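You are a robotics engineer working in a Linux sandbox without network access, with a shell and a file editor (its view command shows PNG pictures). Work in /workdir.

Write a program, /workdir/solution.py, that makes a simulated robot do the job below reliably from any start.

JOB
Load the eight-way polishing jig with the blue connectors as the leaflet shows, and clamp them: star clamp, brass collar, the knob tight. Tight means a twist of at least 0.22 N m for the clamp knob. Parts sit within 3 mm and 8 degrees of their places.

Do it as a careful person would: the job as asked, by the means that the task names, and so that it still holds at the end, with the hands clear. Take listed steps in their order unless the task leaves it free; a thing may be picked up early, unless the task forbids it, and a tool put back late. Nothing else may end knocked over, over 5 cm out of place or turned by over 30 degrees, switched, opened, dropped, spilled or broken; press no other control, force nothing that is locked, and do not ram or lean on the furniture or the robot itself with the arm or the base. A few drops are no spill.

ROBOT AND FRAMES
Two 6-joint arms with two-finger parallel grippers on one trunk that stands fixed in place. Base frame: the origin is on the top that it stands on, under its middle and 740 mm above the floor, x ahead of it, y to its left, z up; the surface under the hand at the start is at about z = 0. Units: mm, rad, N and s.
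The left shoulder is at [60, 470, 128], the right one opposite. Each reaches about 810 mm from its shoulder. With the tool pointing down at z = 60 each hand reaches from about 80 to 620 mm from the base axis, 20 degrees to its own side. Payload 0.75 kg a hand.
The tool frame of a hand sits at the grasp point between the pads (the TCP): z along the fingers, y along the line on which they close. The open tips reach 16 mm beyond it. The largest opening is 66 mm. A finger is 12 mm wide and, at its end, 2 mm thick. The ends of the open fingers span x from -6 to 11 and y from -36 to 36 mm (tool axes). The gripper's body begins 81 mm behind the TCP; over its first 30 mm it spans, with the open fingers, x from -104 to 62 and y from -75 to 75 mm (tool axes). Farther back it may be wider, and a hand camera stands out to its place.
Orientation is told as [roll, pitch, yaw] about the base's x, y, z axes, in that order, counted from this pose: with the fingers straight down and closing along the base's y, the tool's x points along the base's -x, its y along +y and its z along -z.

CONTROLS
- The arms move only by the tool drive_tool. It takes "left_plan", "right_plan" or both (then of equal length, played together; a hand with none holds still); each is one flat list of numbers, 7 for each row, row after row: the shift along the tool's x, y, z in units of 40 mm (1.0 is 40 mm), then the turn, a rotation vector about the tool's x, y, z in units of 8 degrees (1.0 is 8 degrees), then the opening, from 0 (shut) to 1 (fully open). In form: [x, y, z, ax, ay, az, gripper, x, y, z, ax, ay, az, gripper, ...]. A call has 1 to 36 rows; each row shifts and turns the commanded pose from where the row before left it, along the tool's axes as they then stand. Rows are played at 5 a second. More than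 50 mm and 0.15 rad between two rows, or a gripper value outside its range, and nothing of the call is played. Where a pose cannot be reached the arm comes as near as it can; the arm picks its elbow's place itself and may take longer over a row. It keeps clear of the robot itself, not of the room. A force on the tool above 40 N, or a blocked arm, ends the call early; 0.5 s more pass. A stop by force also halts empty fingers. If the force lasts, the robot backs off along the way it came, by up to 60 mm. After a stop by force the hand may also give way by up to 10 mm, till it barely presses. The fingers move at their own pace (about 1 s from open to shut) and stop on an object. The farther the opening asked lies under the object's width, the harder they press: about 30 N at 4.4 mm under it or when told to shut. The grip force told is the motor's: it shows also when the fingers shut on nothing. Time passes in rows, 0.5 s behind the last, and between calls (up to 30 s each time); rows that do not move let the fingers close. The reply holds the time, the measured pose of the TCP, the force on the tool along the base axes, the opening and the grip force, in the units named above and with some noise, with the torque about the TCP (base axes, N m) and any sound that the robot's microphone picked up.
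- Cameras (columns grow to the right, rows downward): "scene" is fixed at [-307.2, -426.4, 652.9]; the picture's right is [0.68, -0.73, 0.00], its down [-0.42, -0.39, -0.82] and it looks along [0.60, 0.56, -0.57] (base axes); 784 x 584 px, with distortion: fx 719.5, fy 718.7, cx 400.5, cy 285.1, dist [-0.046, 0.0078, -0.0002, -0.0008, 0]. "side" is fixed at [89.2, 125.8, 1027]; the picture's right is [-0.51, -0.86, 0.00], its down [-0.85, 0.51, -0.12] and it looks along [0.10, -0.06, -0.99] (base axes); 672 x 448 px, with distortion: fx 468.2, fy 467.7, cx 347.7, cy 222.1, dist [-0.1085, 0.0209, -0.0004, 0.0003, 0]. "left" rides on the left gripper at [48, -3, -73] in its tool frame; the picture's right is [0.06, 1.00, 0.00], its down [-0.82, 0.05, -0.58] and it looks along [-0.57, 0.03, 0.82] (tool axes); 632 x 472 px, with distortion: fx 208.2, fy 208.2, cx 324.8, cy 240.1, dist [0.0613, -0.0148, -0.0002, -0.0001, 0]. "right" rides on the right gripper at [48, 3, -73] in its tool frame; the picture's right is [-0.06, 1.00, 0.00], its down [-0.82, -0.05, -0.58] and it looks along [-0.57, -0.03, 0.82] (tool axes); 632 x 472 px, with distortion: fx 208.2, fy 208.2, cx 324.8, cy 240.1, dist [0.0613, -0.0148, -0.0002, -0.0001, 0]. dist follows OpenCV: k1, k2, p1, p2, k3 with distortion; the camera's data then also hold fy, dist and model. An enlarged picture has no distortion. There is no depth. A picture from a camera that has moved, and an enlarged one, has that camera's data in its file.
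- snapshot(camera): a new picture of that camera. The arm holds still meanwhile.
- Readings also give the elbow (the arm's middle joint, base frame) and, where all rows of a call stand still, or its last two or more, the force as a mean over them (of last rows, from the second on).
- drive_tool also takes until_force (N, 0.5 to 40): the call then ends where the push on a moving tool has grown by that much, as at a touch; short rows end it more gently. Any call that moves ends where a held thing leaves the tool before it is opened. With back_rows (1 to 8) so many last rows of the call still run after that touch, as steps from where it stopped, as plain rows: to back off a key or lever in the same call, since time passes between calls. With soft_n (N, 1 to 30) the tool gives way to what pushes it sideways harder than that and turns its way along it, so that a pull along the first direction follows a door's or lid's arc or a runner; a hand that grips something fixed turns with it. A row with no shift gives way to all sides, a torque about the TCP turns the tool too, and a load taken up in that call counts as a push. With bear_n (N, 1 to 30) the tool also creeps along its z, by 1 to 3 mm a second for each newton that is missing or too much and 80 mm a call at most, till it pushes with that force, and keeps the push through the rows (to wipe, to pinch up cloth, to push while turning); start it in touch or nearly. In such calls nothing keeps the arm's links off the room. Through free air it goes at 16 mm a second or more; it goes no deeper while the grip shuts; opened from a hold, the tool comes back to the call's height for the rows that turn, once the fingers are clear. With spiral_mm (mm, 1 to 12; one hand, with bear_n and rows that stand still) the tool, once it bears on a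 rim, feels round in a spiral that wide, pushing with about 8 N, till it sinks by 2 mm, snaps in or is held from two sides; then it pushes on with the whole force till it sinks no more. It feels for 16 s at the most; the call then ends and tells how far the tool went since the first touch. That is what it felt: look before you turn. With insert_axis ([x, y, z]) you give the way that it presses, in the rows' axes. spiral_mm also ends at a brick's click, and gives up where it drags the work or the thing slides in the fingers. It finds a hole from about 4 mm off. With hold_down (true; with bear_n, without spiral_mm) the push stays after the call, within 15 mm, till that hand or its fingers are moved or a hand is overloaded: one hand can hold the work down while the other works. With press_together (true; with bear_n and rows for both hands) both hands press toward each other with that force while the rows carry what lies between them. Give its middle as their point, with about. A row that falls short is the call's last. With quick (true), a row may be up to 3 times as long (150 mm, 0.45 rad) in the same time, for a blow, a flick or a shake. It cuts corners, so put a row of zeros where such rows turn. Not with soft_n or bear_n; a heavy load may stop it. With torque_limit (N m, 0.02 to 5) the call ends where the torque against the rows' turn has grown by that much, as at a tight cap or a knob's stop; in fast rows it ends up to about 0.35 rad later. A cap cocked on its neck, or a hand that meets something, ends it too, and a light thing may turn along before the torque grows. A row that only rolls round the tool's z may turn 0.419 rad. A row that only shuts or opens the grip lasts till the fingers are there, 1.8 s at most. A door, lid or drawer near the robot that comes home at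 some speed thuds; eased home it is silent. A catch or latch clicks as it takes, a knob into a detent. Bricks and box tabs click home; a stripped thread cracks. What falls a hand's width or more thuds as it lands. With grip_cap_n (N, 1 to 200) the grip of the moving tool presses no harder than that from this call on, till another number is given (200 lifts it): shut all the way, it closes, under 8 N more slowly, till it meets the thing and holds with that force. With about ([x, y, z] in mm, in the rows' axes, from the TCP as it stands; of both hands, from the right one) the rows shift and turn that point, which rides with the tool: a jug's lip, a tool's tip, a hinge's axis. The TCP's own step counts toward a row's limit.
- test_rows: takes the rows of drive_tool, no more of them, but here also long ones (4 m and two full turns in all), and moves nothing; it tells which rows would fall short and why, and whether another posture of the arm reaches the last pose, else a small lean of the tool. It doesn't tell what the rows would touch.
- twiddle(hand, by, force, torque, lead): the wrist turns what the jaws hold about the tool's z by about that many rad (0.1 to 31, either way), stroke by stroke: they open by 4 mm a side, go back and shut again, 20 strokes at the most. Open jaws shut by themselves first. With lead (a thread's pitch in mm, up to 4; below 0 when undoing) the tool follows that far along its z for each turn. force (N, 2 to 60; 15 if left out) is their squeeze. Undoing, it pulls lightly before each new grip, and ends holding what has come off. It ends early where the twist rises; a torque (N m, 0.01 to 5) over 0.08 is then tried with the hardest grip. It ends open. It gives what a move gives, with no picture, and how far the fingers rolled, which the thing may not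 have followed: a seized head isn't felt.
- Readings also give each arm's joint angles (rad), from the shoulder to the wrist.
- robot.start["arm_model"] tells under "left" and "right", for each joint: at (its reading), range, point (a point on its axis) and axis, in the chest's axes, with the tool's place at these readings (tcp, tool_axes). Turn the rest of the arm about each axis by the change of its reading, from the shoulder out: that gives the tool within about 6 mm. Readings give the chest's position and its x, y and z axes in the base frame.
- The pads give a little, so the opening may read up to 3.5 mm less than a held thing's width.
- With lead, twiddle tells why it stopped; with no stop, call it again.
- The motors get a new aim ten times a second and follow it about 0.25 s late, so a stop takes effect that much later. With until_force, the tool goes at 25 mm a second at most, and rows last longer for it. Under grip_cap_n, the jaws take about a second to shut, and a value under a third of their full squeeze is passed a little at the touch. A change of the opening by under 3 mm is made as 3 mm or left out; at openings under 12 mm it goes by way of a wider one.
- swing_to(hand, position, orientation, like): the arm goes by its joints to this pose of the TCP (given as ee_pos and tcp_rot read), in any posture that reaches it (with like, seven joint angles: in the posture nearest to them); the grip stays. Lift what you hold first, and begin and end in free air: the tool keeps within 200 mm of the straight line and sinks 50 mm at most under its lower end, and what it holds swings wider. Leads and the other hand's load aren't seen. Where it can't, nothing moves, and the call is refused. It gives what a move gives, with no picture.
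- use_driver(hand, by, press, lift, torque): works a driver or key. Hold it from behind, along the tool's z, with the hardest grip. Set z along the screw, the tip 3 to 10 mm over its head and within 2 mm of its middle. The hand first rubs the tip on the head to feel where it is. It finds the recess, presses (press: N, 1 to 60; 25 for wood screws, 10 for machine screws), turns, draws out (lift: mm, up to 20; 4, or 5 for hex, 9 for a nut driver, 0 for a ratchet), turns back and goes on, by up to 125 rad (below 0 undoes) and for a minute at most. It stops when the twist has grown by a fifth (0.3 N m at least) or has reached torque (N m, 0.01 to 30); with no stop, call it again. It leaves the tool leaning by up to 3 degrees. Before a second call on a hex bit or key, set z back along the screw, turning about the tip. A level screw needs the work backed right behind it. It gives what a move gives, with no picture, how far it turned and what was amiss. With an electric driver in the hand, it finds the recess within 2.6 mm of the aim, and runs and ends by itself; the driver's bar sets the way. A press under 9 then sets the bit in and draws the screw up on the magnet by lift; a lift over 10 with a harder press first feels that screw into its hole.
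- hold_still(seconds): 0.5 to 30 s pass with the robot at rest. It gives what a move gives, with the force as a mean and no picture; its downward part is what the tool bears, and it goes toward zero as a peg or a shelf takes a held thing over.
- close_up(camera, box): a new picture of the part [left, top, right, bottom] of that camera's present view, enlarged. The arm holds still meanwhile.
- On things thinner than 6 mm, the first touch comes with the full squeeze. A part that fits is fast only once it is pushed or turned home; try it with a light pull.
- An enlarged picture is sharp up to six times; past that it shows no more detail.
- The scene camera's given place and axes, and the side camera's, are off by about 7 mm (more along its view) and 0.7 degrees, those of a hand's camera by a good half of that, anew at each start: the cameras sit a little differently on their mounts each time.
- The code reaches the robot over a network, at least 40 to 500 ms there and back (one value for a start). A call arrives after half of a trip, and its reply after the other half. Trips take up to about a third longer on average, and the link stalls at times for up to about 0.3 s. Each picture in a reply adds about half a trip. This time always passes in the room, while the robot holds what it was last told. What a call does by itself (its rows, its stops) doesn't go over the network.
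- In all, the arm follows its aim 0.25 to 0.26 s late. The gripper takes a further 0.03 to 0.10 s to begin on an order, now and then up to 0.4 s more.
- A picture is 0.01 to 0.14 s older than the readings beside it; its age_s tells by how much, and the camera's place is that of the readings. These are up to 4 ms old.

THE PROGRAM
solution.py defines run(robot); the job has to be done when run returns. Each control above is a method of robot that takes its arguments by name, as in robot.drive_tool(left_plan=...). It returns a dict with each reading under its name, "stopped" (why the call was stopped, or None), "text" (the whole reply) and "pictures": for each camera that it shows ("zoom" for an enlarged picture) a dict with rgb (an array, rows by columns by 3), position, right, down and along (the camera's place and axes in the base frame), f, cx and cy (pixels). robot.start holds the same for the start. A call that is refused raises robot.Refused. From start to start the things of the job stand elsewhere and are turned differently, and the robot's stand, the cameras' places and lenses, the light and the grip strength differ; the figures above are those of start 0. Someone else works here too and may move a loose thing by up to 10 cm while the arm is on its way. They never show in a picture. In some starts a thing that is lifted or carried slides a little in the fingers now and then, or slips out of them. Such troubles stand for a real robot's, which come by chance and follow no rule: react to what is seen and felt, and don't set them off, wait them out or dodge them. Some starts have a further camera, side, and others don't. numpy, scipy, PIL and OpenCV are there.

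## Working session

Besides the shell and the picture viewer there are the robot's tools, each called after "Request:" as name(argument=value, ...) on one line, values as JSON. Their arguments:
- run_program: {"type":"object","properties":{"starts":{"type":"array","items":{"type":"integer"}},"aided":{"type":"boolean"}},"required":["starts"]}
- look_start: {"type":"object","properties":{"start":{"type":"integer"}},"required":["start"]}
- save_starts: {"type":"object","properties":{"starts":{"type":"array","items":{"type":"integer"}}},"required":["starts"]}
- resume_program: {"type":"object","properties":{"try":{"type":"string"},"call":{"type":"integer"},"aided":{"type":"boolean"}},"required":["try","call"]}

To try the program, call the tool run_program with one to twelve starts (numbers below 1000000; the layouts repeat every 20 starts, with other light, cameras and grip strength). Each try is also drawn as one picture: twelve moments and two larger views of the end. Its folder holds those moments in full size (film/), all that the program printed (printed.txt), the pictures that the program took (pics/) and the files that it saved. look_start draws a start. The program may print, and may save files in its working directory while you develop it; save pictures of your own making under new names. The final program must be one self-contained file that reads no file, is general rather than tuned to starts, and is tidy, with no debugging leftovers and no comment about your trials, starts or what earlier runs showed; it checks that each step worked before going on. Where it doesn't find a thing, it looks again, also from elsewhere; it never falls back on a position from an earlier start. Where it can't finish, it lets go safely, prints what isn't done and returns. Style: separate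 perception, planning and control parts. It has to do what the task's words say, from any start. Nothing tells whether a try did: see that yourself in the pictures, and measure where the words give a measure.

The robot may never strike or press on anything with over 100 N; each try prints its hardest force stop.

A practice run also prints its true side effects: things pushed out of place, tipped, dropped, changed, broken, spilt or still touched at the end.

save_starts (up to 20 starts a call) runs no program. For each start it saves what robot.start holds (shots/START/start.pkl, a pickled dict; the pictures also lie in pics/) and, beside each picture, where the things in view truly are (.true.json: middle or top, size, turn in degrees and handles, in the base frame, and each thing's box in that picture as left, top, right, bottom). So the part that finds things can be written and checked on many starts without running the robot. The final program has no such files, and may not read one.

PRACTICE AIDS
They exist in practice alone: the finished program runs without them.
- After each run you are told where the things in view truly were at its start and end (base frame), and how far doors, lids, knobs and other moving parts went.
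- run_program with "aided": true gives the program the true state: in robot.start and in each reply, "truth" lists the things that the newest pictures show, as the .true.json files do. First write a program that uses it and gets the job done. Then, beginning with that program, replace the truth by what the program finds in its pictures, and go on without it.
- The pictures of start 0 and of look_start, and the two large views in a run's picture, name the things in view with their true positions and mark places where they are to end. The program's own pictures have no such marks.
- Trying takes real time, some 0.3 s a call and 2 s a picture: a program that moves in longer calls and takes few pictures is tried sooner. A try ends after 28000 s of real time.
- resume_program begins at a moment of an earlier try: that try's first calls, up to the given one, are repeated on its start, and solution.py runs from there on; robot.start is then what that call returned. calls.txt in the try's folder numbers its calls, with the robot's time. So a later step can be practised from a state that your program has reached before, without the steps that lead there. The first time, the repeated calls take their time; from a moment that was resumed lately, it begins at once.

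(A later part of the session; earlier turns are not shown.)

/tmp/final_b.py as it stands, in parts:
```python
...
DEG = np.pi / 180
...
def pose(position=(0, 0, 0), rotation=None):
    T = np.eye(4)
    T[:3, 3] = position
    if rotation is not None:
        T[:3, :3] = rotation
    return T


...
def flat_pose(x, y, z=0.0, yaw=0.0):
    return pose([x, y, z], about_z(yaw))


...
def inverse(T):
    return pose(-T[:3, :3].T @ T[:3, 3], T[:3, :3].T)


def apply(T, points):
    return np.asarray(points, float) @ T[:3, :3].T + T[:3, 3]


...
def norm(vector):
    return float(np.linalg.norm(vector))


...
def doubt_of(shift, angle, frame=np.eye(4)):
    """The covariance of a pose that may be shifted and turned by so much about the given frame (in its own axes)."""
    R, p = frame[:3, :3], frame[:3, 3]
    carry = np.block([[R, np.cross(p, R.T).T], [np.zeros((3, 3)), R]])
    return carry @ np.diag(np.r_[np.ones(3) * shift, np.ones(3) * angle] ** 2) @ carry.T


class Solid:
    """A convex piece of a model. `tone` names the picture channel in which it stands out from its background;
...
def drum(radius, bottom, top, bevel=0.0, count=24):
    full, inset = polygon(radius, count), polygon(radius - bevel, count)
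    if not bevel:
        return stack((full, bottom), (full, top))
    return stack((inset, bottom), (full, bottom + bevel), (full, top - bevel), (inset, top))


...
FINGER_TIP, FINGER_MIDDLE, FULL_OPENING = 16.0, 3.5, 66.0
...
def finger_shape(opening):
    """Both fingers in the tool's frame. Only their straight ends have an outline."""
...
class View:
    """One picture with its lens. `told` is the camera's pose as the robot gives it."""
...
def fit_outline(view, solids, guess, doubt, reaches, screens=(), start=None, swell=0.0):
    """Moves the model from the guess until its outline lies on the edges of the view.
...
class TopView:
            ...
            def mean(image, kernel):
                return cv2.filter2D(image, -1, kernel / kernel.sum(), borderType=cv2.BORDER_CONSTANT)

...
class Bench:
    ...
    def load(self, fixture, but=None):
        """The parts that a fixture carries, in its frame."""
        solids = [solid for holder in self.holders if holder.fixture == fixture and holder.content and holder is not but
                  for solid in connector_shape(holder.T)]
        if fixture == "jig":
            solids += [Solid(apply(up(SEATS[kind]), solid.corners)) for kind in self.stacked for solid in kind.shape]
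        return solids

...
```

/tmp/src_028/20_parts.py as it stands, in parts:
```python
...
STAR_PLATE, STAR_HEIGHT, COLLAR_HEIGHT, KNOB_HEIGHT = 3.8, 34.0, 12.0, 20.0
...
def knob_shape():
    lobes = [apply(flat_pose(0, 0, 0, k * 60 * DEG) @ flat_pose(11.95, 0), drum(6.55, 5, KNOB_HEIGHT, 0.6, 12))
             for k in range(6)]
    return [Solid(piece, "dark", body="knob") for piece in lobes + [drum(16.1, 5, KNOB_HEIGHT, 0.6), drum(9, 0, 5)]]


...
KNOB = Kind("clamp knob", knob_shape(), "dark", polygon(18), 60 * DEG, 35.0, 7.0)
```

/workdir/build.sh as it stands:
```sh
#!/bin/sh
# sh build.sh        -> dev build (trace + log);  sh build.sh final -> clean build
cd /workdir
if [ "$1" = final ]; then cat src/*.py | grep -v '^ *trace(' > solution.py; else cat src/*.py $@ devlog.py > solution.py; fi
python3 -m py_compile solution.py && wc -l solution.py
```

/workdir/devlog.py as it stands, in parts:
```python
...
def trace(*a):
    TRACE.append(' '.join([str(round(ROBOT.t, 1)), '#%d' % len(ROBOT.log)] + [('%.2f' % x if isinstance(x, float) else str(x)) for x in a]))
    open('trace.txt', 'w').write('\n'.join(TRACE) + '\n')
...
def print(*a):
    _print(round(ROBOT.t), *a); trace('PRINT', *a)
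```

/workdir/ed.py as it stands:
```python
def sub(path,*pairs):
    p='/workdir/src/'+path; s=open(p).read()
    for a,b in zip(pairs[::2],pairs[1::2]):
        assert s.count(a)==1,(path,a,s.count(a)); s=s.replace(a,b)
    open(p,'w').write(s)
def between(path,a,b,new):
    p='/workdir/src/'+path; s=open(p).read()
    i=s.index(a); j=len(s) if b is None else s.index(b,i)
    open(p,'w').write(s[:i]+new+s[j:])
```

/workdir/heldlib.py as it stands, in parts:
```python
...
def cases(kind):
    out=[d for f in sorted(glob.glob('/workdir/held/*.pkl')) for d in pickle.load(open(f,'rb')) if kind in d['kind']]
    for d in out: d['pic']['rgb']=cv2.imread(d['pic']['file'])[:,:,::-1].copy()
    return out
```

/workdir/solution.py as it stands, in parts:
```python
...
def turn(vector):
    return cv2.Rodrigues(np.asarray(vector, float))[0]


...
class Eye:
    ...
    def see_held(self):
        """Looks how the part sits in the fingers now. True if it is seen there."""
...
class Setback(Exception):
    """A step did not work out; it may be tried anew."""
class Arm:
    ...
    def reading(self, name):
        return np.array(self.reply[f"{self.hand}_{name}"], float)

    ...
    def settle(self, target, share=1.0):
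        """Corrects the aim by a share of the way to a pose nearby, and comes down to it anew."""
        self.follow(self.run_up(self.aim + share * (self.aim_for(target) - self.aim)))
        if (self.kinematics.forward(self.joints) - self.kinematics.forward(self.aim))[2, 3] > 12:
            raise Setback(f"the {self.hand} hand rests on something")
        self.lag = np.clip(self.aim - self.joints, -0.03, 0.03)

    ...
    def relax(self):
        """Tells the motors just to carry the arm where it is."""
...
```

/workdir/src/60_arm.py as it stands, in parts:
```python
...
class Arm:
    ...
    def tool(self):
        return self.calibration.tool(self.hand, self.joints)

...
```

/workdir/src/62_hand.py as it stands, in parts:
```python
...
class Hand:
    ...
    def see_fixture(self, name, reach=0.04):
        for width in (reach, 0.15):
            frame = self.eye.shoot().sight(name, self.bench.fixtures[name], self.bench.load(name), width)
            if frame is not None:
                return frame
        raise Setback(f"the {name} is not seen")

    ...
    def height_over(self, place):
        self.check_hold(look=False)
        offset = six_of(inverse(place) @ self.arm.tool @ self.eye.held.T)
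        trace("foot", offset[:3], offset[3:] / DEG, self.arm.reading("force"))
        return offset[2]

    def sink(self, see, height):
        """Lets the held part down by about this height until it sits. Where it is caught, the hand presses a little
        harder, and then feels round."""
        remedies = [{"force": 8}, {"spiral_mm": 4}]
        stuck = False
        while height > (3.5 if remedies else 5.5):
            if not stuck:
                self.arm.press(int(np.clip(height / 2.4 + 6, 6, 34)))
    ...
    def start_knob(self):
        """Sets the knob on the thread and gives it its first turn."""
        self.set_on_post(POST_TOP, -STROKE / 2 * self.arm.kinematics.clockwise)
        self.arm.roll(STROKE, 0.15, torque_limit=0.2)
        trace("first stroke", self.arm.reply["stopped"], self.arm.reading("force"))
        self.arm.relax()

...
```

```bash
cd /workdir; cat > pdrift.py <<'E'
import pickle,glob,re,sys,numpy as np
from scipy.spatial.transform import Rotation as Ro
np.set_printoptions(precision=1,suppress=True)
DOWN=np.diag([-1.,1,-1])
for d in sorted(sum([glob.glob(f'runs/{a}_*') for a in sys.argv[1:]],[])):
    s,log=pickle.load(open(d+'/log.pkl','rb'))
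    L=open(d+'/trace.txt').read().split('\n')
    e=[l for l in L if 'first stroke' in l]
    if not e: continue
    n=int(e[0].split()[1][1:])
    ks=[k for k in range(n-8,n) if log[k-1][0]=='drive_tool' and 'bear_n' in log[k-1][1]]; k=ks[0]
    h='left' if 'left_plan' in log[k-1][1] else 'right'
    prev=[j for j in range(k-1,0,-1) if log[j-1][0]=='drive_tool'][0]
    a,b,c=log[prev-1][2],log[k-1][2],log[n-1][2]
    R=Ro.from_euler('xyz',a[h+'_tcp_rot']).as_matrix()@DOWN; R2=Ro.from_euler('xyz',b[h+'_tcp_rot']).as_matrix()@DOWN
    ax=R@np.array(log[k-1][1]['insert_axis'])
    dp=np.array(b[h+'_ee_pos'])+R2@[0,0,24]-np.array(a[h+'_ee_pos'])-R@[0,0,24]
    sh=np.array([60,470 if h=='left' else -470]); rad=np.array(a[h+'_ee_pos'][:2])-sh; r=np.linalg.norm(rad); rad/=r; tan=np.array([-rad[1],rad[0]])
    def kn(r):
        T={x['name'][:5]:x for x in r.get('truth') or []}
        return (np.array(T['clamp']['centre'])-[*T['eight']['centre'][:2],0]).astype(int).tolist()+[T['clamp']['tilt'],T['eight']['tilt']] if 'clamp' in T and 'eight' in T else None
    print(d[5:],h[0],int(r),'axis tilt deg r/t',np.degrees([ax[:2]@rad,ax[:2]@tan]),'moved r/t/z',np.array([dp[:2]@rad,dp[:2]@tan,dp[2]]),'dq',1000*(np.array(b[h+'_joint angles'])-a[h+'_joint angles'])[[0,1,3,4,5]],kn(a),kn(b),kn(c))
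E
python3 pdrift.py 027 028 029 032 034
```

```text
027_start63 l 420 axis tilt deg r/t [ 2.9 -2.3] moved r/t/z [ 0.1  0.5 -5.4] dq [  0.   5.  12.  -2. -16.] [0, 1, 115, 1, 0] [0, 0, 109, 0, 0] [0, 0, 108, 0, 0]
027_start68 l 485 axis tilt deg r/t [ 0.1 -1.6] moved r/t/z [-0.  -0.9 -8.8] dq [  2.   2.  27.   1. -31.] [1, 1, 118, 0, 0] [0, 0, 109, 0, 0] [0, 0, 108, 0, 0]
027_start69 l 402 axis tilt deg r/t [-0.1 -0.2] moved r/t/z [ 0.1 -0.3 -6.4] dq [  1.   3.  15.   0. -24.] [1, 1, 115, 1, 0] [0, 0, 109, 0, 0] [0, 0, 108, 0, 0]
027_start71 l 532 axis tilt deg r/t [0.1 3. ] moved r/t/z [ 0.4 -0.2 -3.9] dq [  2.  -5.  23.   0. -22.] [0, 1, 113, 1, 0] [0, 0, 109, 0, 0] [0, 0, 108, 0, 0]
027_start72 r 506 axis tilt deg r/t [0.4 3.2] moved r/t/z [ 0.4 -1.  -4.4] dq [  0.   2.  10.  -2. -14.] [-1, -1, 114, 1, 0] [0, 0, 109, 0, 0] [0, 0, 108, 0, 0]
027_start77 l 482 axis tilt deg r/t [-2.4  1.7] moved r/t/z [ 0.  -0.6 -5.9] dq [  2.  -1.  22.   2. -24.] [1, 1, 115, 0, 0] [0, 0, 109, 0, 0] [0, 0, 108, 0, 0]
028_start80 r 528 axis tilt deg r/t [-0.6  0.2] moved r/t/z [-0.1 -0.6 -5.5] dq [ -1.  -2.  22.   2. -23.] [-1, 0, 114, 1, 0] [0, 0, 109, 0, 0] [0, 0, 108, 0, 0]
028_start82 l 485 axis tilt deg r/t [-1.1  0.2] moved r/t/z [ 0.5  0.4 -5.5] dq [  0.   0.  15.   0. -21.] [0, 1, 115, 0, 0] [0, 0, 109, 0, 0] [0, 0, 108, 0, 0]
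028_start84 l 423 axis tilt deg r/t [ 1.1 -0.8] moved r/t/z [ 0.2 -0.1 -4.4] dq [  2.   4.  12.  -2. -15.] [1, 0, 114, 1, 0] [0, 0, 109, 0, 0] [0, 0, 108, 0, 0]
028_start85 l 401 axis tilt deg r/t [-0.7  0.9] moved r/t/z [ 0.5 -0.7 -6.3] dq [  0.   5.  12.   3. -21.] [0, 2, 114, 1, 0] [0, 0, 109, 0, 0] [0, 0, 108, 0, 0]
028_start86 l 399 axis tilt deg r/t [ 0.3 -2.1] moved r/t/z [ 0.5 -0.  -6.4] dq [  0.   4.  16.   2. -23.] [-1, 2, 114, 1, 0] [0, 0, 109, 0, 0] [0, 0, 108, 0, 0]
028_start87 l 483 axis tilt deg r/t [-0.4 -4.6] moved r/t/z [ 2.  -1.4 -9.6] dq [  3.   4.  25.  -2. -38.] [0, 2, 119, 1, 0] [0, 0, 109, 0, 0] [0, 1, 108, 0, 0]
028_start90 r 536 axis tilt deg r/t [ 0.9 -3.8] moved r/t/z [-0.1 -0.7 -5.8] dq [ -2.  -6.  28.   2. -28.] [-2, -1, 115, 1, 0] [0, 0, 109, 0, 0] [0, 0, 108, 0, 0]
028_start93 l 480 axis tilt deg r/t [-2.  -3.2] moved r/t/z [ 0.3 -0.3 -5.9] dq [  3.   0.  20.  -5. -25.] [1, 1, 115, 0, 0] [0, 0, 109, 0, 0] [0, 0, 108, 0, 0]
028_start95 l 486 axis tilt deg r/t [ 1.7 -1.4] moved r/t/z [  0.3   0.8 -11.7] dq [ -3.   7.  30.   0. -37.] [-1, 0, 121, 1, 0] [0, 0, 109, 0, 0] [0, 0, 108, 0, 0]
028_start96 l 491 axis tilt deg r/t [ 2.7 -2.8] moved r/t/z [ 0.4 -0.9 -6.6] dq [  4.   3.  18.  -2. -21.] [1, 0, 116, 1, 0] [0, 0, 109, 0, 0] [0, 0, 108, 0, 0]
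028_start98 l 482 axis tilt deg r/t [-1.6 -0.2] moved r/t/z [ 0.2  0.  -6.5] dq [  0.   1.  17.   1. -25.] [-1, 1, 116, 1, 0] [0, 0, 109, 0, 0] [0, 0, 108, 0, 0]
028_start99 l 458 axis tilt deg r/t [-1.2 -3.1] moved r/t/z [ 0.7 -1.9 -6.3] dq [  5.   4.  14.   0. -24.] [2, 2, 115, 1, 0] [0, 0, 109, 0, 0] [0, 0, 108, 0, 0]
029_start100 r 529 axis tilt deg r/t [-0.7 -0. ] moved r/t/z [ 0.5 -1.5 -7.5] dq [ -1.  -3.  33.  -2. -33.] [-2, 0, 117, 1, 0] [0, 0, 109, 0, 0] [0, 0, 108, 0, 0]
029_start106 l 401 axis tilt deg r/t [ 0.3 -2.3] moved r/t/z [ 0.2  0.4 -6.6] dq [  0.   7.  16.   0. -22.] [0, 1, 116, 1, 0] [0, 0, 109, 0, 0] [0, 0, 108, 0, 0]
032_start86 l 401 axis tilt deg r/t [ 0.4 -2.3] moved r/t/z [ 0.1  0.3 -6. ] dq [  0.   5.  13.   0. -21.] [0, 1, 115, 0, 0] [0, 0, 109, 0, 0] [0, 1, 108, 0, 0]
034_start131 l 531 axis tilt deg r/t [0.6 3.2] moved r/t/z [  0.7  -0.4 -13.8] dq [  0.  -5.  52.   2. -56.] [-1, 2, 123, 1, 0] [0, 0, 109, 0, 0] [0, 0, 108, 0, 0]
034_start141 r 511 axis tilt deg r/t [ 0.5 -0.5] moved r/t/z [  1.6  -2.6 -10.7] dq [ -3.   1.  34.  -3. -45.] [-2, 0, 120, 1, 0] [0, 0, 109, 0, 0] [0, 0, 108, 0, 0]
```

```bash
cd /workdir && cat > hbias.py <<'E'
import pickle,glob,re,sys,numpy as np,collections
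from scipy.spatial.transform import Rotation as Ro
np.set_printoptions(precision=2,suppress=True)
DOWN=np.diag([-1.,1,-1]); D=collections.defaultdict(list)
for d in sorted(sum([glob.glob(f'runs/{a}_*') for a in sys.argv[1:]],[])):
    s,log=pickle.load(open(d+'/log.pkl','rb'))
    kind=None; al=None; first=False
    for l in open(d+'/trace.txt'):
        m=re.match(r'\S+ #(\d+) held (\w+ \w+)',l)
        if m: kind=m[2]; first=True
        m=re.match(r'\S+ #(\d+) align \[([^\]]*)\]',l)
        if m: al=(int(m[1]),np.array(m[2].split(),float))
        m=re.match(r'\S+ #(\d+) foot',l)
        if m and first and kind!='blue connector':
            first=False; k=int(m[1]); k=[j for j in range(k,0,-1) if 'bear_n' in log[j-1][1]][0]
            h='left' if 'left_plan' in log[k-1][1] else 'right'
            a=[log[j-1][2] for j in range(k-1,0,-1) if log[j-1][0]=='drive_tool'][0]
            T={x['name']:x for x in log[al[0]-1][2]['truth']}
            J=[x for n,x in T.items() if 'jig' in n]
            if kind not in T or not J: continue
            R=Ro.from_euler('xyz',a[h+'_tcp_rot']).as_matrix()@DOWN
            hover=(13 if kind=='clamp knob' and d[5:8]>='034' else 6)+100+T[kind]['size'][2]/2
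            tr=np.array(T[kind]['centre'])-[*J[0]['centre'][:2],hover]
            D[kind].append(np.r_[R.T@(tr+al[1]),R.T@tr,h=='left'])
for k,v in D.items():
    A=np.array(v); print(k,len(A),'true-est (tool axes) mean',A[:,:3].mean(0),'sd',A[:,:3].std(0),'| true offset mean',A[:,3:5].mean(0),'sd',A[:,3:5].std(0))
    if 'knob' in k: print(A[:,:3].T)
E
python3 hbias.py 024 027 028 029 032 034; grep -h "sits" runs/02[4-9]*/trace.txt runs/03[24]*/trace.txt | sed 's/[][]/ /g' | awk '{n[$5]++; z[$5]+=$10; r[$5]+=sqrt($8*$8+$9*$9)} END{for(k in n) print k,n[k],z[k]/n[k],r[k]/n[k]}'
```

```text
star clamp 28 true-est (tool axes) mean [ 0.05 -0.07 -0.45] sd [0.46 0.43 0.35] | true offset mean [ 0.02 -0.17] sd [0.77 0.62]
brass collar 25 true-est (tool axes) mean [ 0.29  0.15 -0.7 ] sd [0.72 0.48 0.5 ] | true offset mean [0.43 0.2 ] sd [0.84 0.54]
clamp knob 25 true-est (tool axes) mean [-1.32 -0.22  1.16] sd [0.61 0.64 0.38] | true offset mean [-1.18 -0.29] sd [0.64 0.74]
[[-0.56 -0.78 -1.28 -1.05 -1.51 -1.36 -1.11 -0.37 -1.08 -1.36 -0.49 -1.53
  -1.86 -2.45 -2.1  -1.42 -0.65 -0.12 -1.06 -1.95 -1.98 -1.45 -1.53 -2.61
  -1.34]
 [-0.62 -0.3   0.11 -0.5   0.53 -0.41  0.29 -0.58 -0.38 -0.4  -1.13 -0.78
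   0.77 -0.67 -0.47 -0.93  0.44 -0.37  1.07 -1.3  -0.43  0.14 -0.32  1.29
  -0.66]
 [ 1.35  0.91  1.37  0.9   1.53  1.56  1.2   0.9   1.11  0.84  1.61  1.41
   1.74  1.18  0.99  1.48  0.38  0.23  0.77  1.23  1.3   1.12  1.8   0.9
   1.17]]
knob 25 1.774 1.20862
clamp 25 -0.5664 0.831789
collar 25 -0.6512 0.593947
```

```bash
cd /workdir; cat heldlib.py; ls held | head -30; head -30 slidnull.py
```

```text
from dev import *
np.set_printoptions(linewidth=200,suppress=True,precision=2)
g=load_src(); g['trace']=lambda *a:None; g.pop('run'); globals().update({k:v for k,v in g.items() if not k.startswith('__')})
def cases(kind):
    out=[d for f in sorted(glob.glob('/workdir/held/*.pkl')) for d in pickle.load(open(f,'rb')) if kind in d['kind']]
    for d in out: d['pic']['rgb']=cv2.imread(d['pic']['file'])[:,:,::-1].copy()
    return out
024_start41.pkl
024_start74.pkl
027_start63.pkl
027_start68.pkl
027_start69.pkl
027_start71.pkl
027_start72.pkl
027_start77.pkl
028_start80.pkl
028_start82.pkl
028_start84.pkl
028_start85.pkl
028_start86.pkl
028_start87.pkl
028_start90.pkl
028_start93.pkl
028_start95.pkl
028_start96.pkl
028_start98.pkl
028_start99.pkl
from heldlib import *
import heldlib,sys
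from multiprocessing import Pool
K={'knob':KNOB,'collar':COLLAR,'star':STAR,'connector':CONNECTOR}[sys.argv[1]]
C=cases(sys.argv[1]); heldlib.g.update(P1=.8,P2=.05)
class A: pass
def one(i):
    d=C[i]; tr=[]; heldlib.g['trace']=lambda *a:tr.append(a)
    e=Eye.__new__(Eye); e.arm=A(); e.arm.width=d['width']; e.mount=d['mount']; e.held=Held(K,d['gripped']); e.held.T=d['before']
    s=A(); s.view=View(d['pic']); e.shoot=lambda box:s
    e.see_held(); return tr
with Pool(2) as p: R=p.map(one,range(len(C)))
print(len(R),'searched',sum(len(r)>1 for r in R))
for d,r in zip(C,R):
    if len(r)>1 and r[1][1]>r[1][2]+.07: print(d['run'][-2:]+':%d'%d['n'],'plain %.2f other %.2f'%(r[1][2],r[1][1]),r[0][4],r[1][3])
```

```bash
cd /workdir && cat > knobfit.py <<'E'
from heldlib import *
import heldlib,sys
from multiprocessing import Pool
C=cases('knob'); print(len(C))
def shape(c,r,core,bev,n=12):
    lobes=[apply(flat_pose(0,0,0,k*60*DEG)@flat_pose(c,0),drum(r,5,20,bev,n)) for k in range(6)]
    return [Solid(p,'dark',body='knob') for p in lobes+[drum(core,5,20,bev),drum(9,0,5)]]
def one(par):
    S=shape(*par); out=[]
    for d in C[::2]:
        view=View(d['pic']); tool=inverse(d['mount']); guess=tool@d['gripped']; pinch=inverse(d['gripped'])@pose([FINGER_MIDDLE,0,FINGER_TIP-2])
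        f=fit_outline(view,S,guess,doubt_of([1.3,.7,2.5],[.02,.08,.03],pinch),[.03,.02,.012,.008,.005],[(finger_shape(d['width']),tool,.2)],tool@d['before'],.15)
        T=d['mount']@f.T; out.append(np.r_[f.support,f.ends,T[:3,3],np.degrees(T[0,2])])
    return np.array(out)
P=eval(sys.argv[1])
with Pool(2) as p: R=p.map(one,[(11.95,6.55,16.1,.6)]+P)
for par,r in zip(['base']+P,R): print(par,'support',r[:,0].mean().round(3),r[:,0].min().round(2),'ends',r[:,1].mean().round(2),'shift',(r-R[0])[:,2:].mean(0),'sd',(r-R[0])[:,2:].std(0),'tilt',r[:,5].mean().round(2))
E
python3 knobfit.py "[(11.95,6.9,16.45,.6),(12.2,6.67,16.4,.6),(11,7.8,16.45,.6),(10,8.75,16.45,.6,24),(11.95,6.55,16.1,.2),(11.95,6.9,16.9,.6),(12.8,6.1,16.45,.6),(11.95,6.9,16.45,1.2)]"
```

```text
80
base support 0.601 0.41 ends 0.7 shift [0. 0. 0. 0.] sd [0. 0. 0. 0.] tilt -0.56
(11.95, 6.9, 16.45, 0.6) support 0.603 0.44 ends 0.7 shift [-0.81  0.02  1.37  0.21] sd [0.13 0.04 0.19 0.41] tilt -0.35
(12.2, 6.67, 16.4, 0.6) support 0.607 0.41 ends 0.71 shift [-0.77  0.02  1.34  0.08] sd [0.15 0.04 0.2  0.33] tilt -0.47
(11, 7.8, 16.45, 0.6) support 0.609 0.33 ends 0.71 shift [-0.95  0.02  1.64  0.15] sd [0.33 0.08 0.33 1.35] tilt -0.41
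(10, 8.75, 16.45, 0.6, 24) support 0.478 0.27 ends 0.52 shift [-1.15  0.02  2.13 -0.3 ] sd [0.62 0.12 0.53 2.64] tilt -0.85
(11.95, 6.55, 16.1, 0.2) support 0.576 0.37 ends 0.66 shift [-0.2   0.01  0.62 -0.22] sd [0.14 0.05 0.18 0.48] tilt -0.78
(11.95, 6.9, 16.9, 0.6) support 0.556 0.37 ends 0.65 shift [-0.91  0.02  1.49  0.21] sd [0.27 0.07 0.34 0.47] tilt -0.35
(12.8, 6.1, 16.45, 0.6) support 0.534 0.38 ends 0.62 shift [-0.77  0.    1.39 -0.06] sd [0.26 0.05 0.27 0.65] tilt -0.62
(11.95, 6.9, 16.45, 1.2) support 0.559 0.4 ends 0.68 shift [-0.53  0.02  0.46  0.47] sd [0.21 0.05 0.3  0.57] tilt -0.08
```

```bash
cd /workdir && python3 knobfit.py "[(11.7,7.2,16.45,.6),(11.9,7.05,16.4,.6),(11.6,7.35,16.3,.6),(12,7,16.5,.7)]" && python3 - <<'E'
from ed import *
sub('20_parts.py','flat_pose(11.95, 0), drum(6.55, 5,','flat_pose(11.9, 0), drum(7.05, 5,','drum(16.1, 5, KNOB_HEIGHT, 0.6)','drum(16.4, 5, KNOB_HEIGHT, 0.6)')
sub('62_hand.py','''        """Sets the knob on the thread and gives it its first turn."""
''','''        """Sets the knob on the thread and gives it its first turn. One that has missed the thread swings off the post."""
''','''self.arm.reading("force"))
        self.arm.relax()

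    def knob_grip''','''self.arm.reading("force"))
        self.arm.relax()
        self.eye.see_held()
        offset = (inverse(self.see_fixture("jig")) @ self.arm.tool @ self.eye.held.T)[:2, 3]
        trace("on thread", offset)
        if norm(offset) > 6:
            self.bench.stacked.remove(KNOB)
            raise Setback("the knob has missed the thread")

    def knob_grip''')
E
cat > hook_miss.py <<'E'

_sink = Hand.sink
MISSED = []
def sink(self, see, height):
    if self.eye.held.kind is KNOB and not MISSED and self.name == "right":
        MISSED.append(1)
        self.arm.settle(pose([3.5, 3.5, 0]) @ self.arm.tool)
    _sink(self, see, height)
Hand.sink = sink
E
sh build.sh hook_miss.py
```

```text
80
base support 0.601 0.41 ends 0.7 shift [0. 0. 0. 0.] sd [0. 0. 0. 0.] tilt -0.56
(11.7, 7.2, 16.45, 0.6) support 0.623 0.44 ends 0.73 shift [-0.98  0.02  1.65  0.28] sd [0.17 0.06 0.24 0.56] tilt -0.28
(11.9, 7.05, 16.4, 0.6) support 0.607 0.44 ends 0.71 shift [-0.99  0.02  1.71  0.18] sd [0.19 0.07 0.26 0.48] tilt -0.38
(11.6, 7.35, 16.3, 0.6) support 0.579 0.41 ends 0.68 shift [-1.03  0.04  1.77  0.17] sd [0.21 0.06 0.25 0.7 ] tilt -0.39
(12, 7, 16.5, 0.7) support 0.616 0.42 ends 0.72 shift [-1.05  0.03  1.74  0.26] sd [0.18 0.06 0.26 0.42] tilt -0.3
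1933 solution.py
```

Request:
run_program(starts=[140,143,159,145], aided=true)

```text
start 140: the program ran to its end; ended at 795 s after 486 calls; force stops 0; side effects: none; picture: runs/038_start140/film.png
truly, at the start (base frame, mm): unpolished connector middle [240.0, 279.0, 36.0], turned -90.0 degrees; unpolished connector middle [240.0, 247.0, 36.0], turned -90.0 degrees; unpolished connector middle [240.0, 183.0, 36.0], turned -90.0 degrees; unpolished connector middle [240.0, 151.0, 36.0], turned -90.0 degrees; unpolished connector middle [240.0, -151.0, 36.0], turned -90.0 degrees; unpolished connector middle [240.0, -215.0, 36.0], turned -90.0 degrees; unpolished connector middle [240.0, -247.0, 36.0], turned -90.0 degrees; unpolished connector middle [240.0, -279.0, 36.0], turned -90.0 degrees; star clamp middle [344.0, 327.0, 17.0], turned 115.0 degrees; brass collar middle [387.0, -94.0, 6.0], turned -49.0 degrees; clamp knob middle [314.0, -292.0, 10.0], turned 58.0 degrees; unpolished connector middle [240.0, -183.0, 36.0], turned -90.0 degrees; unpolished connector middle [240.0, 215.0, 36.0], turned -90.0 degrees; eight-way polishing jig middle [305.0, 0.0, 56.0], turned -90.0 degrees; leaflet middle [574.0, 79.0, 133.0], turned -100.0 degrees; scrap tray middle [310.0, -460.0, 18.0], turned -90.0 degrees
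truly, at the end (base frame, mm): unpolished connector middle [331.0, 25.0, 48.0], turned 134.0 degrees; unpolished connector middle [306.0, 36.0, 48.0], turned 179.0 degrees; unpolished connector middle [281.0, 26.0, 48.0], turned -136.0 degrees; unpolished connector middle [269.0, 1.0, 48.0], turned -91.0 degrees; unpolished connector middle [279.0, -25.0, 48.0], turned -46.0 degrees; unpolished connector middle [304.0, -36.0, 48.0], turned 178.0 degrees; unpolished connector middle [330.0, -26.0, 48.0], turned 43.0 degrees; unpolished connector middle [341.0, -1.0, 48.0], turned 88.0 degrees; star clamp middle [305.0, 0.0, 63.0], turned 89.0 degrees; brass collar middle [305.0, 0.0, 86.0], turned 96.0 degrees; clamp knob middle [305.0, 0.0, 102.0], turned -94.0 degrees; brass thumb nut middle [305.0, -600.0, 53.0], turned -90.0 degrees; scrap tray middle [310.0, -460.0, 18.0], turned -90.0 degrees; guide pulley middle [305.0, -642.0, 23.0], turned -90.0 degrees; bridge bar middle [305.0, -700.0, 41.0], turned -90.0 degrees; capstan roller middle [305.0, -700.0, 23.0], turned -90.0 degrees
610 Setback: the knob has missed the thread
786 The knob took a twist of 0.31 N m.
786 Done: eight connectors loaded; star clamp, collar and knob on; the knob tight.

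start 143: the program ran to its end; ended at 800 s after 382 calls; force stops 0; side effects: none; picture: runs/038_start143/film.png
truly, at the start (base frame, mm): unpolished connector middle [190.0, 379.0, 36.0], turned -90.0 degrees; unpolished connector middle [190.0, 347.0, 36.0], turned -90.0 degrees; unpolished connector middle [190.0, 283.0, 36.0], turned -90.0 degrees; unpolished connector middle [190.0, 251.0, 36.0], turned -90.0 degrees; unpolished connector middle [190.0, -51.0, 36.0], turned -90.0 degrees; unpolished connector middle [190.0, -115.0, 36.0], turned -90.0 degrees; unpolished connector middle [190.0, -147.0, 36.0], turned -90.0 degrees; unpolished connector middle [190.0, -179.0, 36.0], turned -90.0 degrees; star clamp middle [315.0, 236.0, 17.0], turned -152.0 degrees; brass collar middle [63.0, -189.0, 6.0], turned -80.0 degrees; clamp knob middle [347.0, -131.0, 10.0], turned 103.0 degrees; unpolished connector middle [190.0, -83.0, 36.0], turned -90.0 degrees; eight-way polishing jig middle [255.0, 100.0, 56.0], turned -90.0 degrees; leaflet middle [551.0, 86.0, 133.0], turned -91.0 degrees; unpolished connector middle [190.0, 315.0, 36.0], turned -90.0 degrees; scrap tray middle [260.0, -360.0, 18.0], turned -90.0 degrees
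truly, at the end (base frame, mm): unpolished connector middle [291.0, 99.0, 48.0], turned -90.0 degrees; unpolished connector middle [282.0, 126.0, 48.0], turned -46.0 degrees; unpolished connector middle [256.0, 136.0, 48.0], turned -1.0 degrees; unpolished connector middle [230.0, 126.0, 48.0], turned -136.0 degrees; unpolished connector middle [219.0, 100.0, 48.0], turned -91.0 degrees; unpolished connector middle [229.0, 75.0, 48.0], turned -45.0 degrees; unpolished connector middle [256.0, 63.0, 48.0], turned -1.0 degrees; unpolished connector middle [280.0, 74.0, 48.0], turned 45.0 degrees; star clamp middle [255.0, 100.0, 63.0], turned 179.0 degrees; brass collar middle [63.0, -189.0, 6.0], turned -80.0 degrees; clamp knob middle [347.0, -131.0, 10.0], turned 103.0 degrees; brass thumb nut middle [255.0, -500.0, 53.0], turned -90.0 degrees; guide pulley middle [255.0, -542.0, 23.0], turned -90.0 degrees; bridge bar middle [255.0, -600.0, 41.0], turned -90.0 degrees; capstan roller middle [255.0, -600.0, 23.0], turned -90.0 degrees; guide head plate middle [255.0, -600.0, 27.0], turned -90.0 degrees
664 Setback: the left arm was stopped in row 6 (left hand): the held thing left the tool; the commanded pose is now the measured one
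787 Stopped: the star clamp is not found. Not done: putting on the star clamp; putting on the collar; screwing the knob tight.

start 159: the program ran to its end; ended at 905 s after 521 calls; force stops 0; side effects: none; picture: runs/038_start159/film.png
truly, at the start (base frame, mm): unpolished connector middle [190.0, 329.0, 36.0], turned -90.0 degrees; unpolished connector middle [190.0, 297.0, 36.0], turned -90.0 degrees; unpolished connector middle [190.0, 233.0, 36.0], turned -90.0 degrees; unpolished connector middle [190.0, 201.0, 36.0], turned -90.0 degrees; unpolished connector middle [190.0, -101.0, 36.0], turned -90.0 degrees; unpolished connector middle [190.0, -165.0, 36.0], turned -90.0 degrees; unpolished connector middle [190.0, -197.0, 36.0], turned -90.0 degrees; unpolished connector middle [190.0, -229.0, 36.0], turned -90.0 degrees; star clamp middle [293.0, 225.0, 17.0], turned -157.0 degrees; brass collar middle [405.0, 137.0, 6.0], turned 115.0 degrees; clamp knob middle [348.0, -107.0, 10.0], turned 70.0 degrees; eight-way polishing jig middle [255.0, 50.0, 56.0], turned -90.0 degrees; leaflet middle [558.0, 41.0, 133.0], turned -91.0 degrees; unpolished connector middle [190.0, 265.0, 36.0], turned -90.0 degrees; unpolished connector middle [190.0, -133.0, 36.0], turned -90.0 degrees; scrap tray middle [260.0, -410.0, 18.0], turned -90.0 degrees
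truly, at the end (base frame, mm): unpolished connector middle [281.0, 75.0, 48.0], turned -47.0 degrees; unpolished connector middle [291.0, 48.0, 48.0], turned 88.0 degrees; unpolished connector middle [256.0, 86.0, 48.0], turned 178.0 degrees; unpolished connector middle [230.0, 76.0, 48.0], turned -137.0 degrees; unpolished connector middle [219.0, 51.0, 48.0], turned -92.0 degrees; unpolished connector middle [279.0, 24.0, 48.0], turned 43.0 degrees; unpolished connector middle [229.0, 25.0, 48.0], turned -47.0 degrees; unpolished connector middle [254.0, 14.0, 48.0], turned -2.0 degrees; star clamp middle [255.0, 50.0, 63.0], turned 178.0 degrees; brass collar middle [255.0, 50.0, 86.0], turned 137.0 degrees; clamp knob middle [255.0, 50.0, 102.0], turned -155.0 degrees; brass thumb nut middle [255.0, -550.0, 53.0], turned -90.0 degrees; scrap tray middle [260.0, -410.0, 18.0], turned -90.0 degrees; guide pulley middle [255.0, -592.0, 23.0], turned -90.0 degrees; bridge bar middle [255.0, -650.0, 41.0], turned -90.0 degrees; capstan roller middle [255.0, -650.0, 23.0], turned -90.0 degrees
580 Setback: the brass collar is no longer where it was
895 The knob took a twist of 0.30 N m.
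895 Done: eight connectors loaded; star clamp, collar and knob on; the knob tight.

start 145: the program ran to its end; ended at 877 s after 473 calls; force stops 0; side effects: none; picture: runs/038_start145/film.png
truly, at the start (base frame, mm): unpolished connector middle [240.0, 429.0, 36.0], turned -90.0 degrees; unpolished connector middle [240.0, 397.0, 36.0], turned -90.0 degrees; unpolished connector middle [240.0, 333.0, 36.0], turned -90.0 degrees; unpolished connector middle [240.0, 301.0, 36.0], turned -90.0 degrees; unpolished connector middle [240.0, -1.0, 36.0], turned -90.0 degrees; unpolished connector middle [240.0, -65.0, 36.0], turned -90.0 degrees; unpolished connector middle [240.0, -97.0, 36.0], turned -90.0 degrees; unpolished connector middle [240.0, -129.0, 36.0], turned -90.0 degrees; star clamp middle [108.0, 135.0, 17.0], turned 39.0 degrees; brass collar middle [325.0, -167.0, 6.0], turned -162.0 degrees; clamp knob middle [164.0, 22.0, 10.0], turned -100.0 degrees; unpolished connector middle [240.0, -33.0, 36.0], turned -90.0 degrees; eight-way polishing jig middle [305.0, 150.0, 56.0], turned -90.0 degrees; leaflet middle [560.0, 27.0, 133.0], turned -111.0 degrees; unpolished connector middle [240.0, 365.0, 36.0], turned -90.0 degrees; scrap tray middle [310.0, -310.0, 18.0], turned -90.0 degrees
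truly, at the end (base frame, mm): unpolished connector middle [330.0, 124.0, 48.0], turned -136.0 degrees; unpolished connector middle [306.0, 186.0, 48.0], turned -1.0 degrees; unpolished connector middle [331.0, 174.0, 48.0], turned 134.0 degrees; unpolished connector middle [281.0, 176.0, 48.0], turned -136.0 degrees; unpolished connector middle [269.0, 151.0, 48.0], turned -91.0 degrees; unpolished connector middle [341.0, 149.0, 48.0], turned 88.0 degrees; unpolished connector middle [279.0, 126.0, 48.0], turned -46.0 degrees; unpolished connector middle [304.0, 114.0, 48.0], turned -2.0 degrees; star clamp middle [305.0, 150.0, 63.0], turned 89.0 degrees; brass collar middle [305.0, 150.0, 86.0], turned -157.0 degrees; clamp knob middle [305.0, 150.0, 102.0], turned 94.0 degrees; brass thumb nut middle [305.0, -450.0, 53.0], turned -90.0 degrees; bridge bar middle [305.0, -550.0, 41.0], turned -90.0 degrees; guide pulley middle [305.0, -492.0, 23.0], turned -90.0 degrees; capstan roller middle [305.0, -550.0, 23.0], turned -90.0 degrees; unpolished connector middle [240.0, 365.0, 36.0], turned -90.0 degrees
867 The knob took a twist of 0.35 N m.
867 Done: eight connectors loaded; star clamp, collar and knob on; the knob tight.
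```

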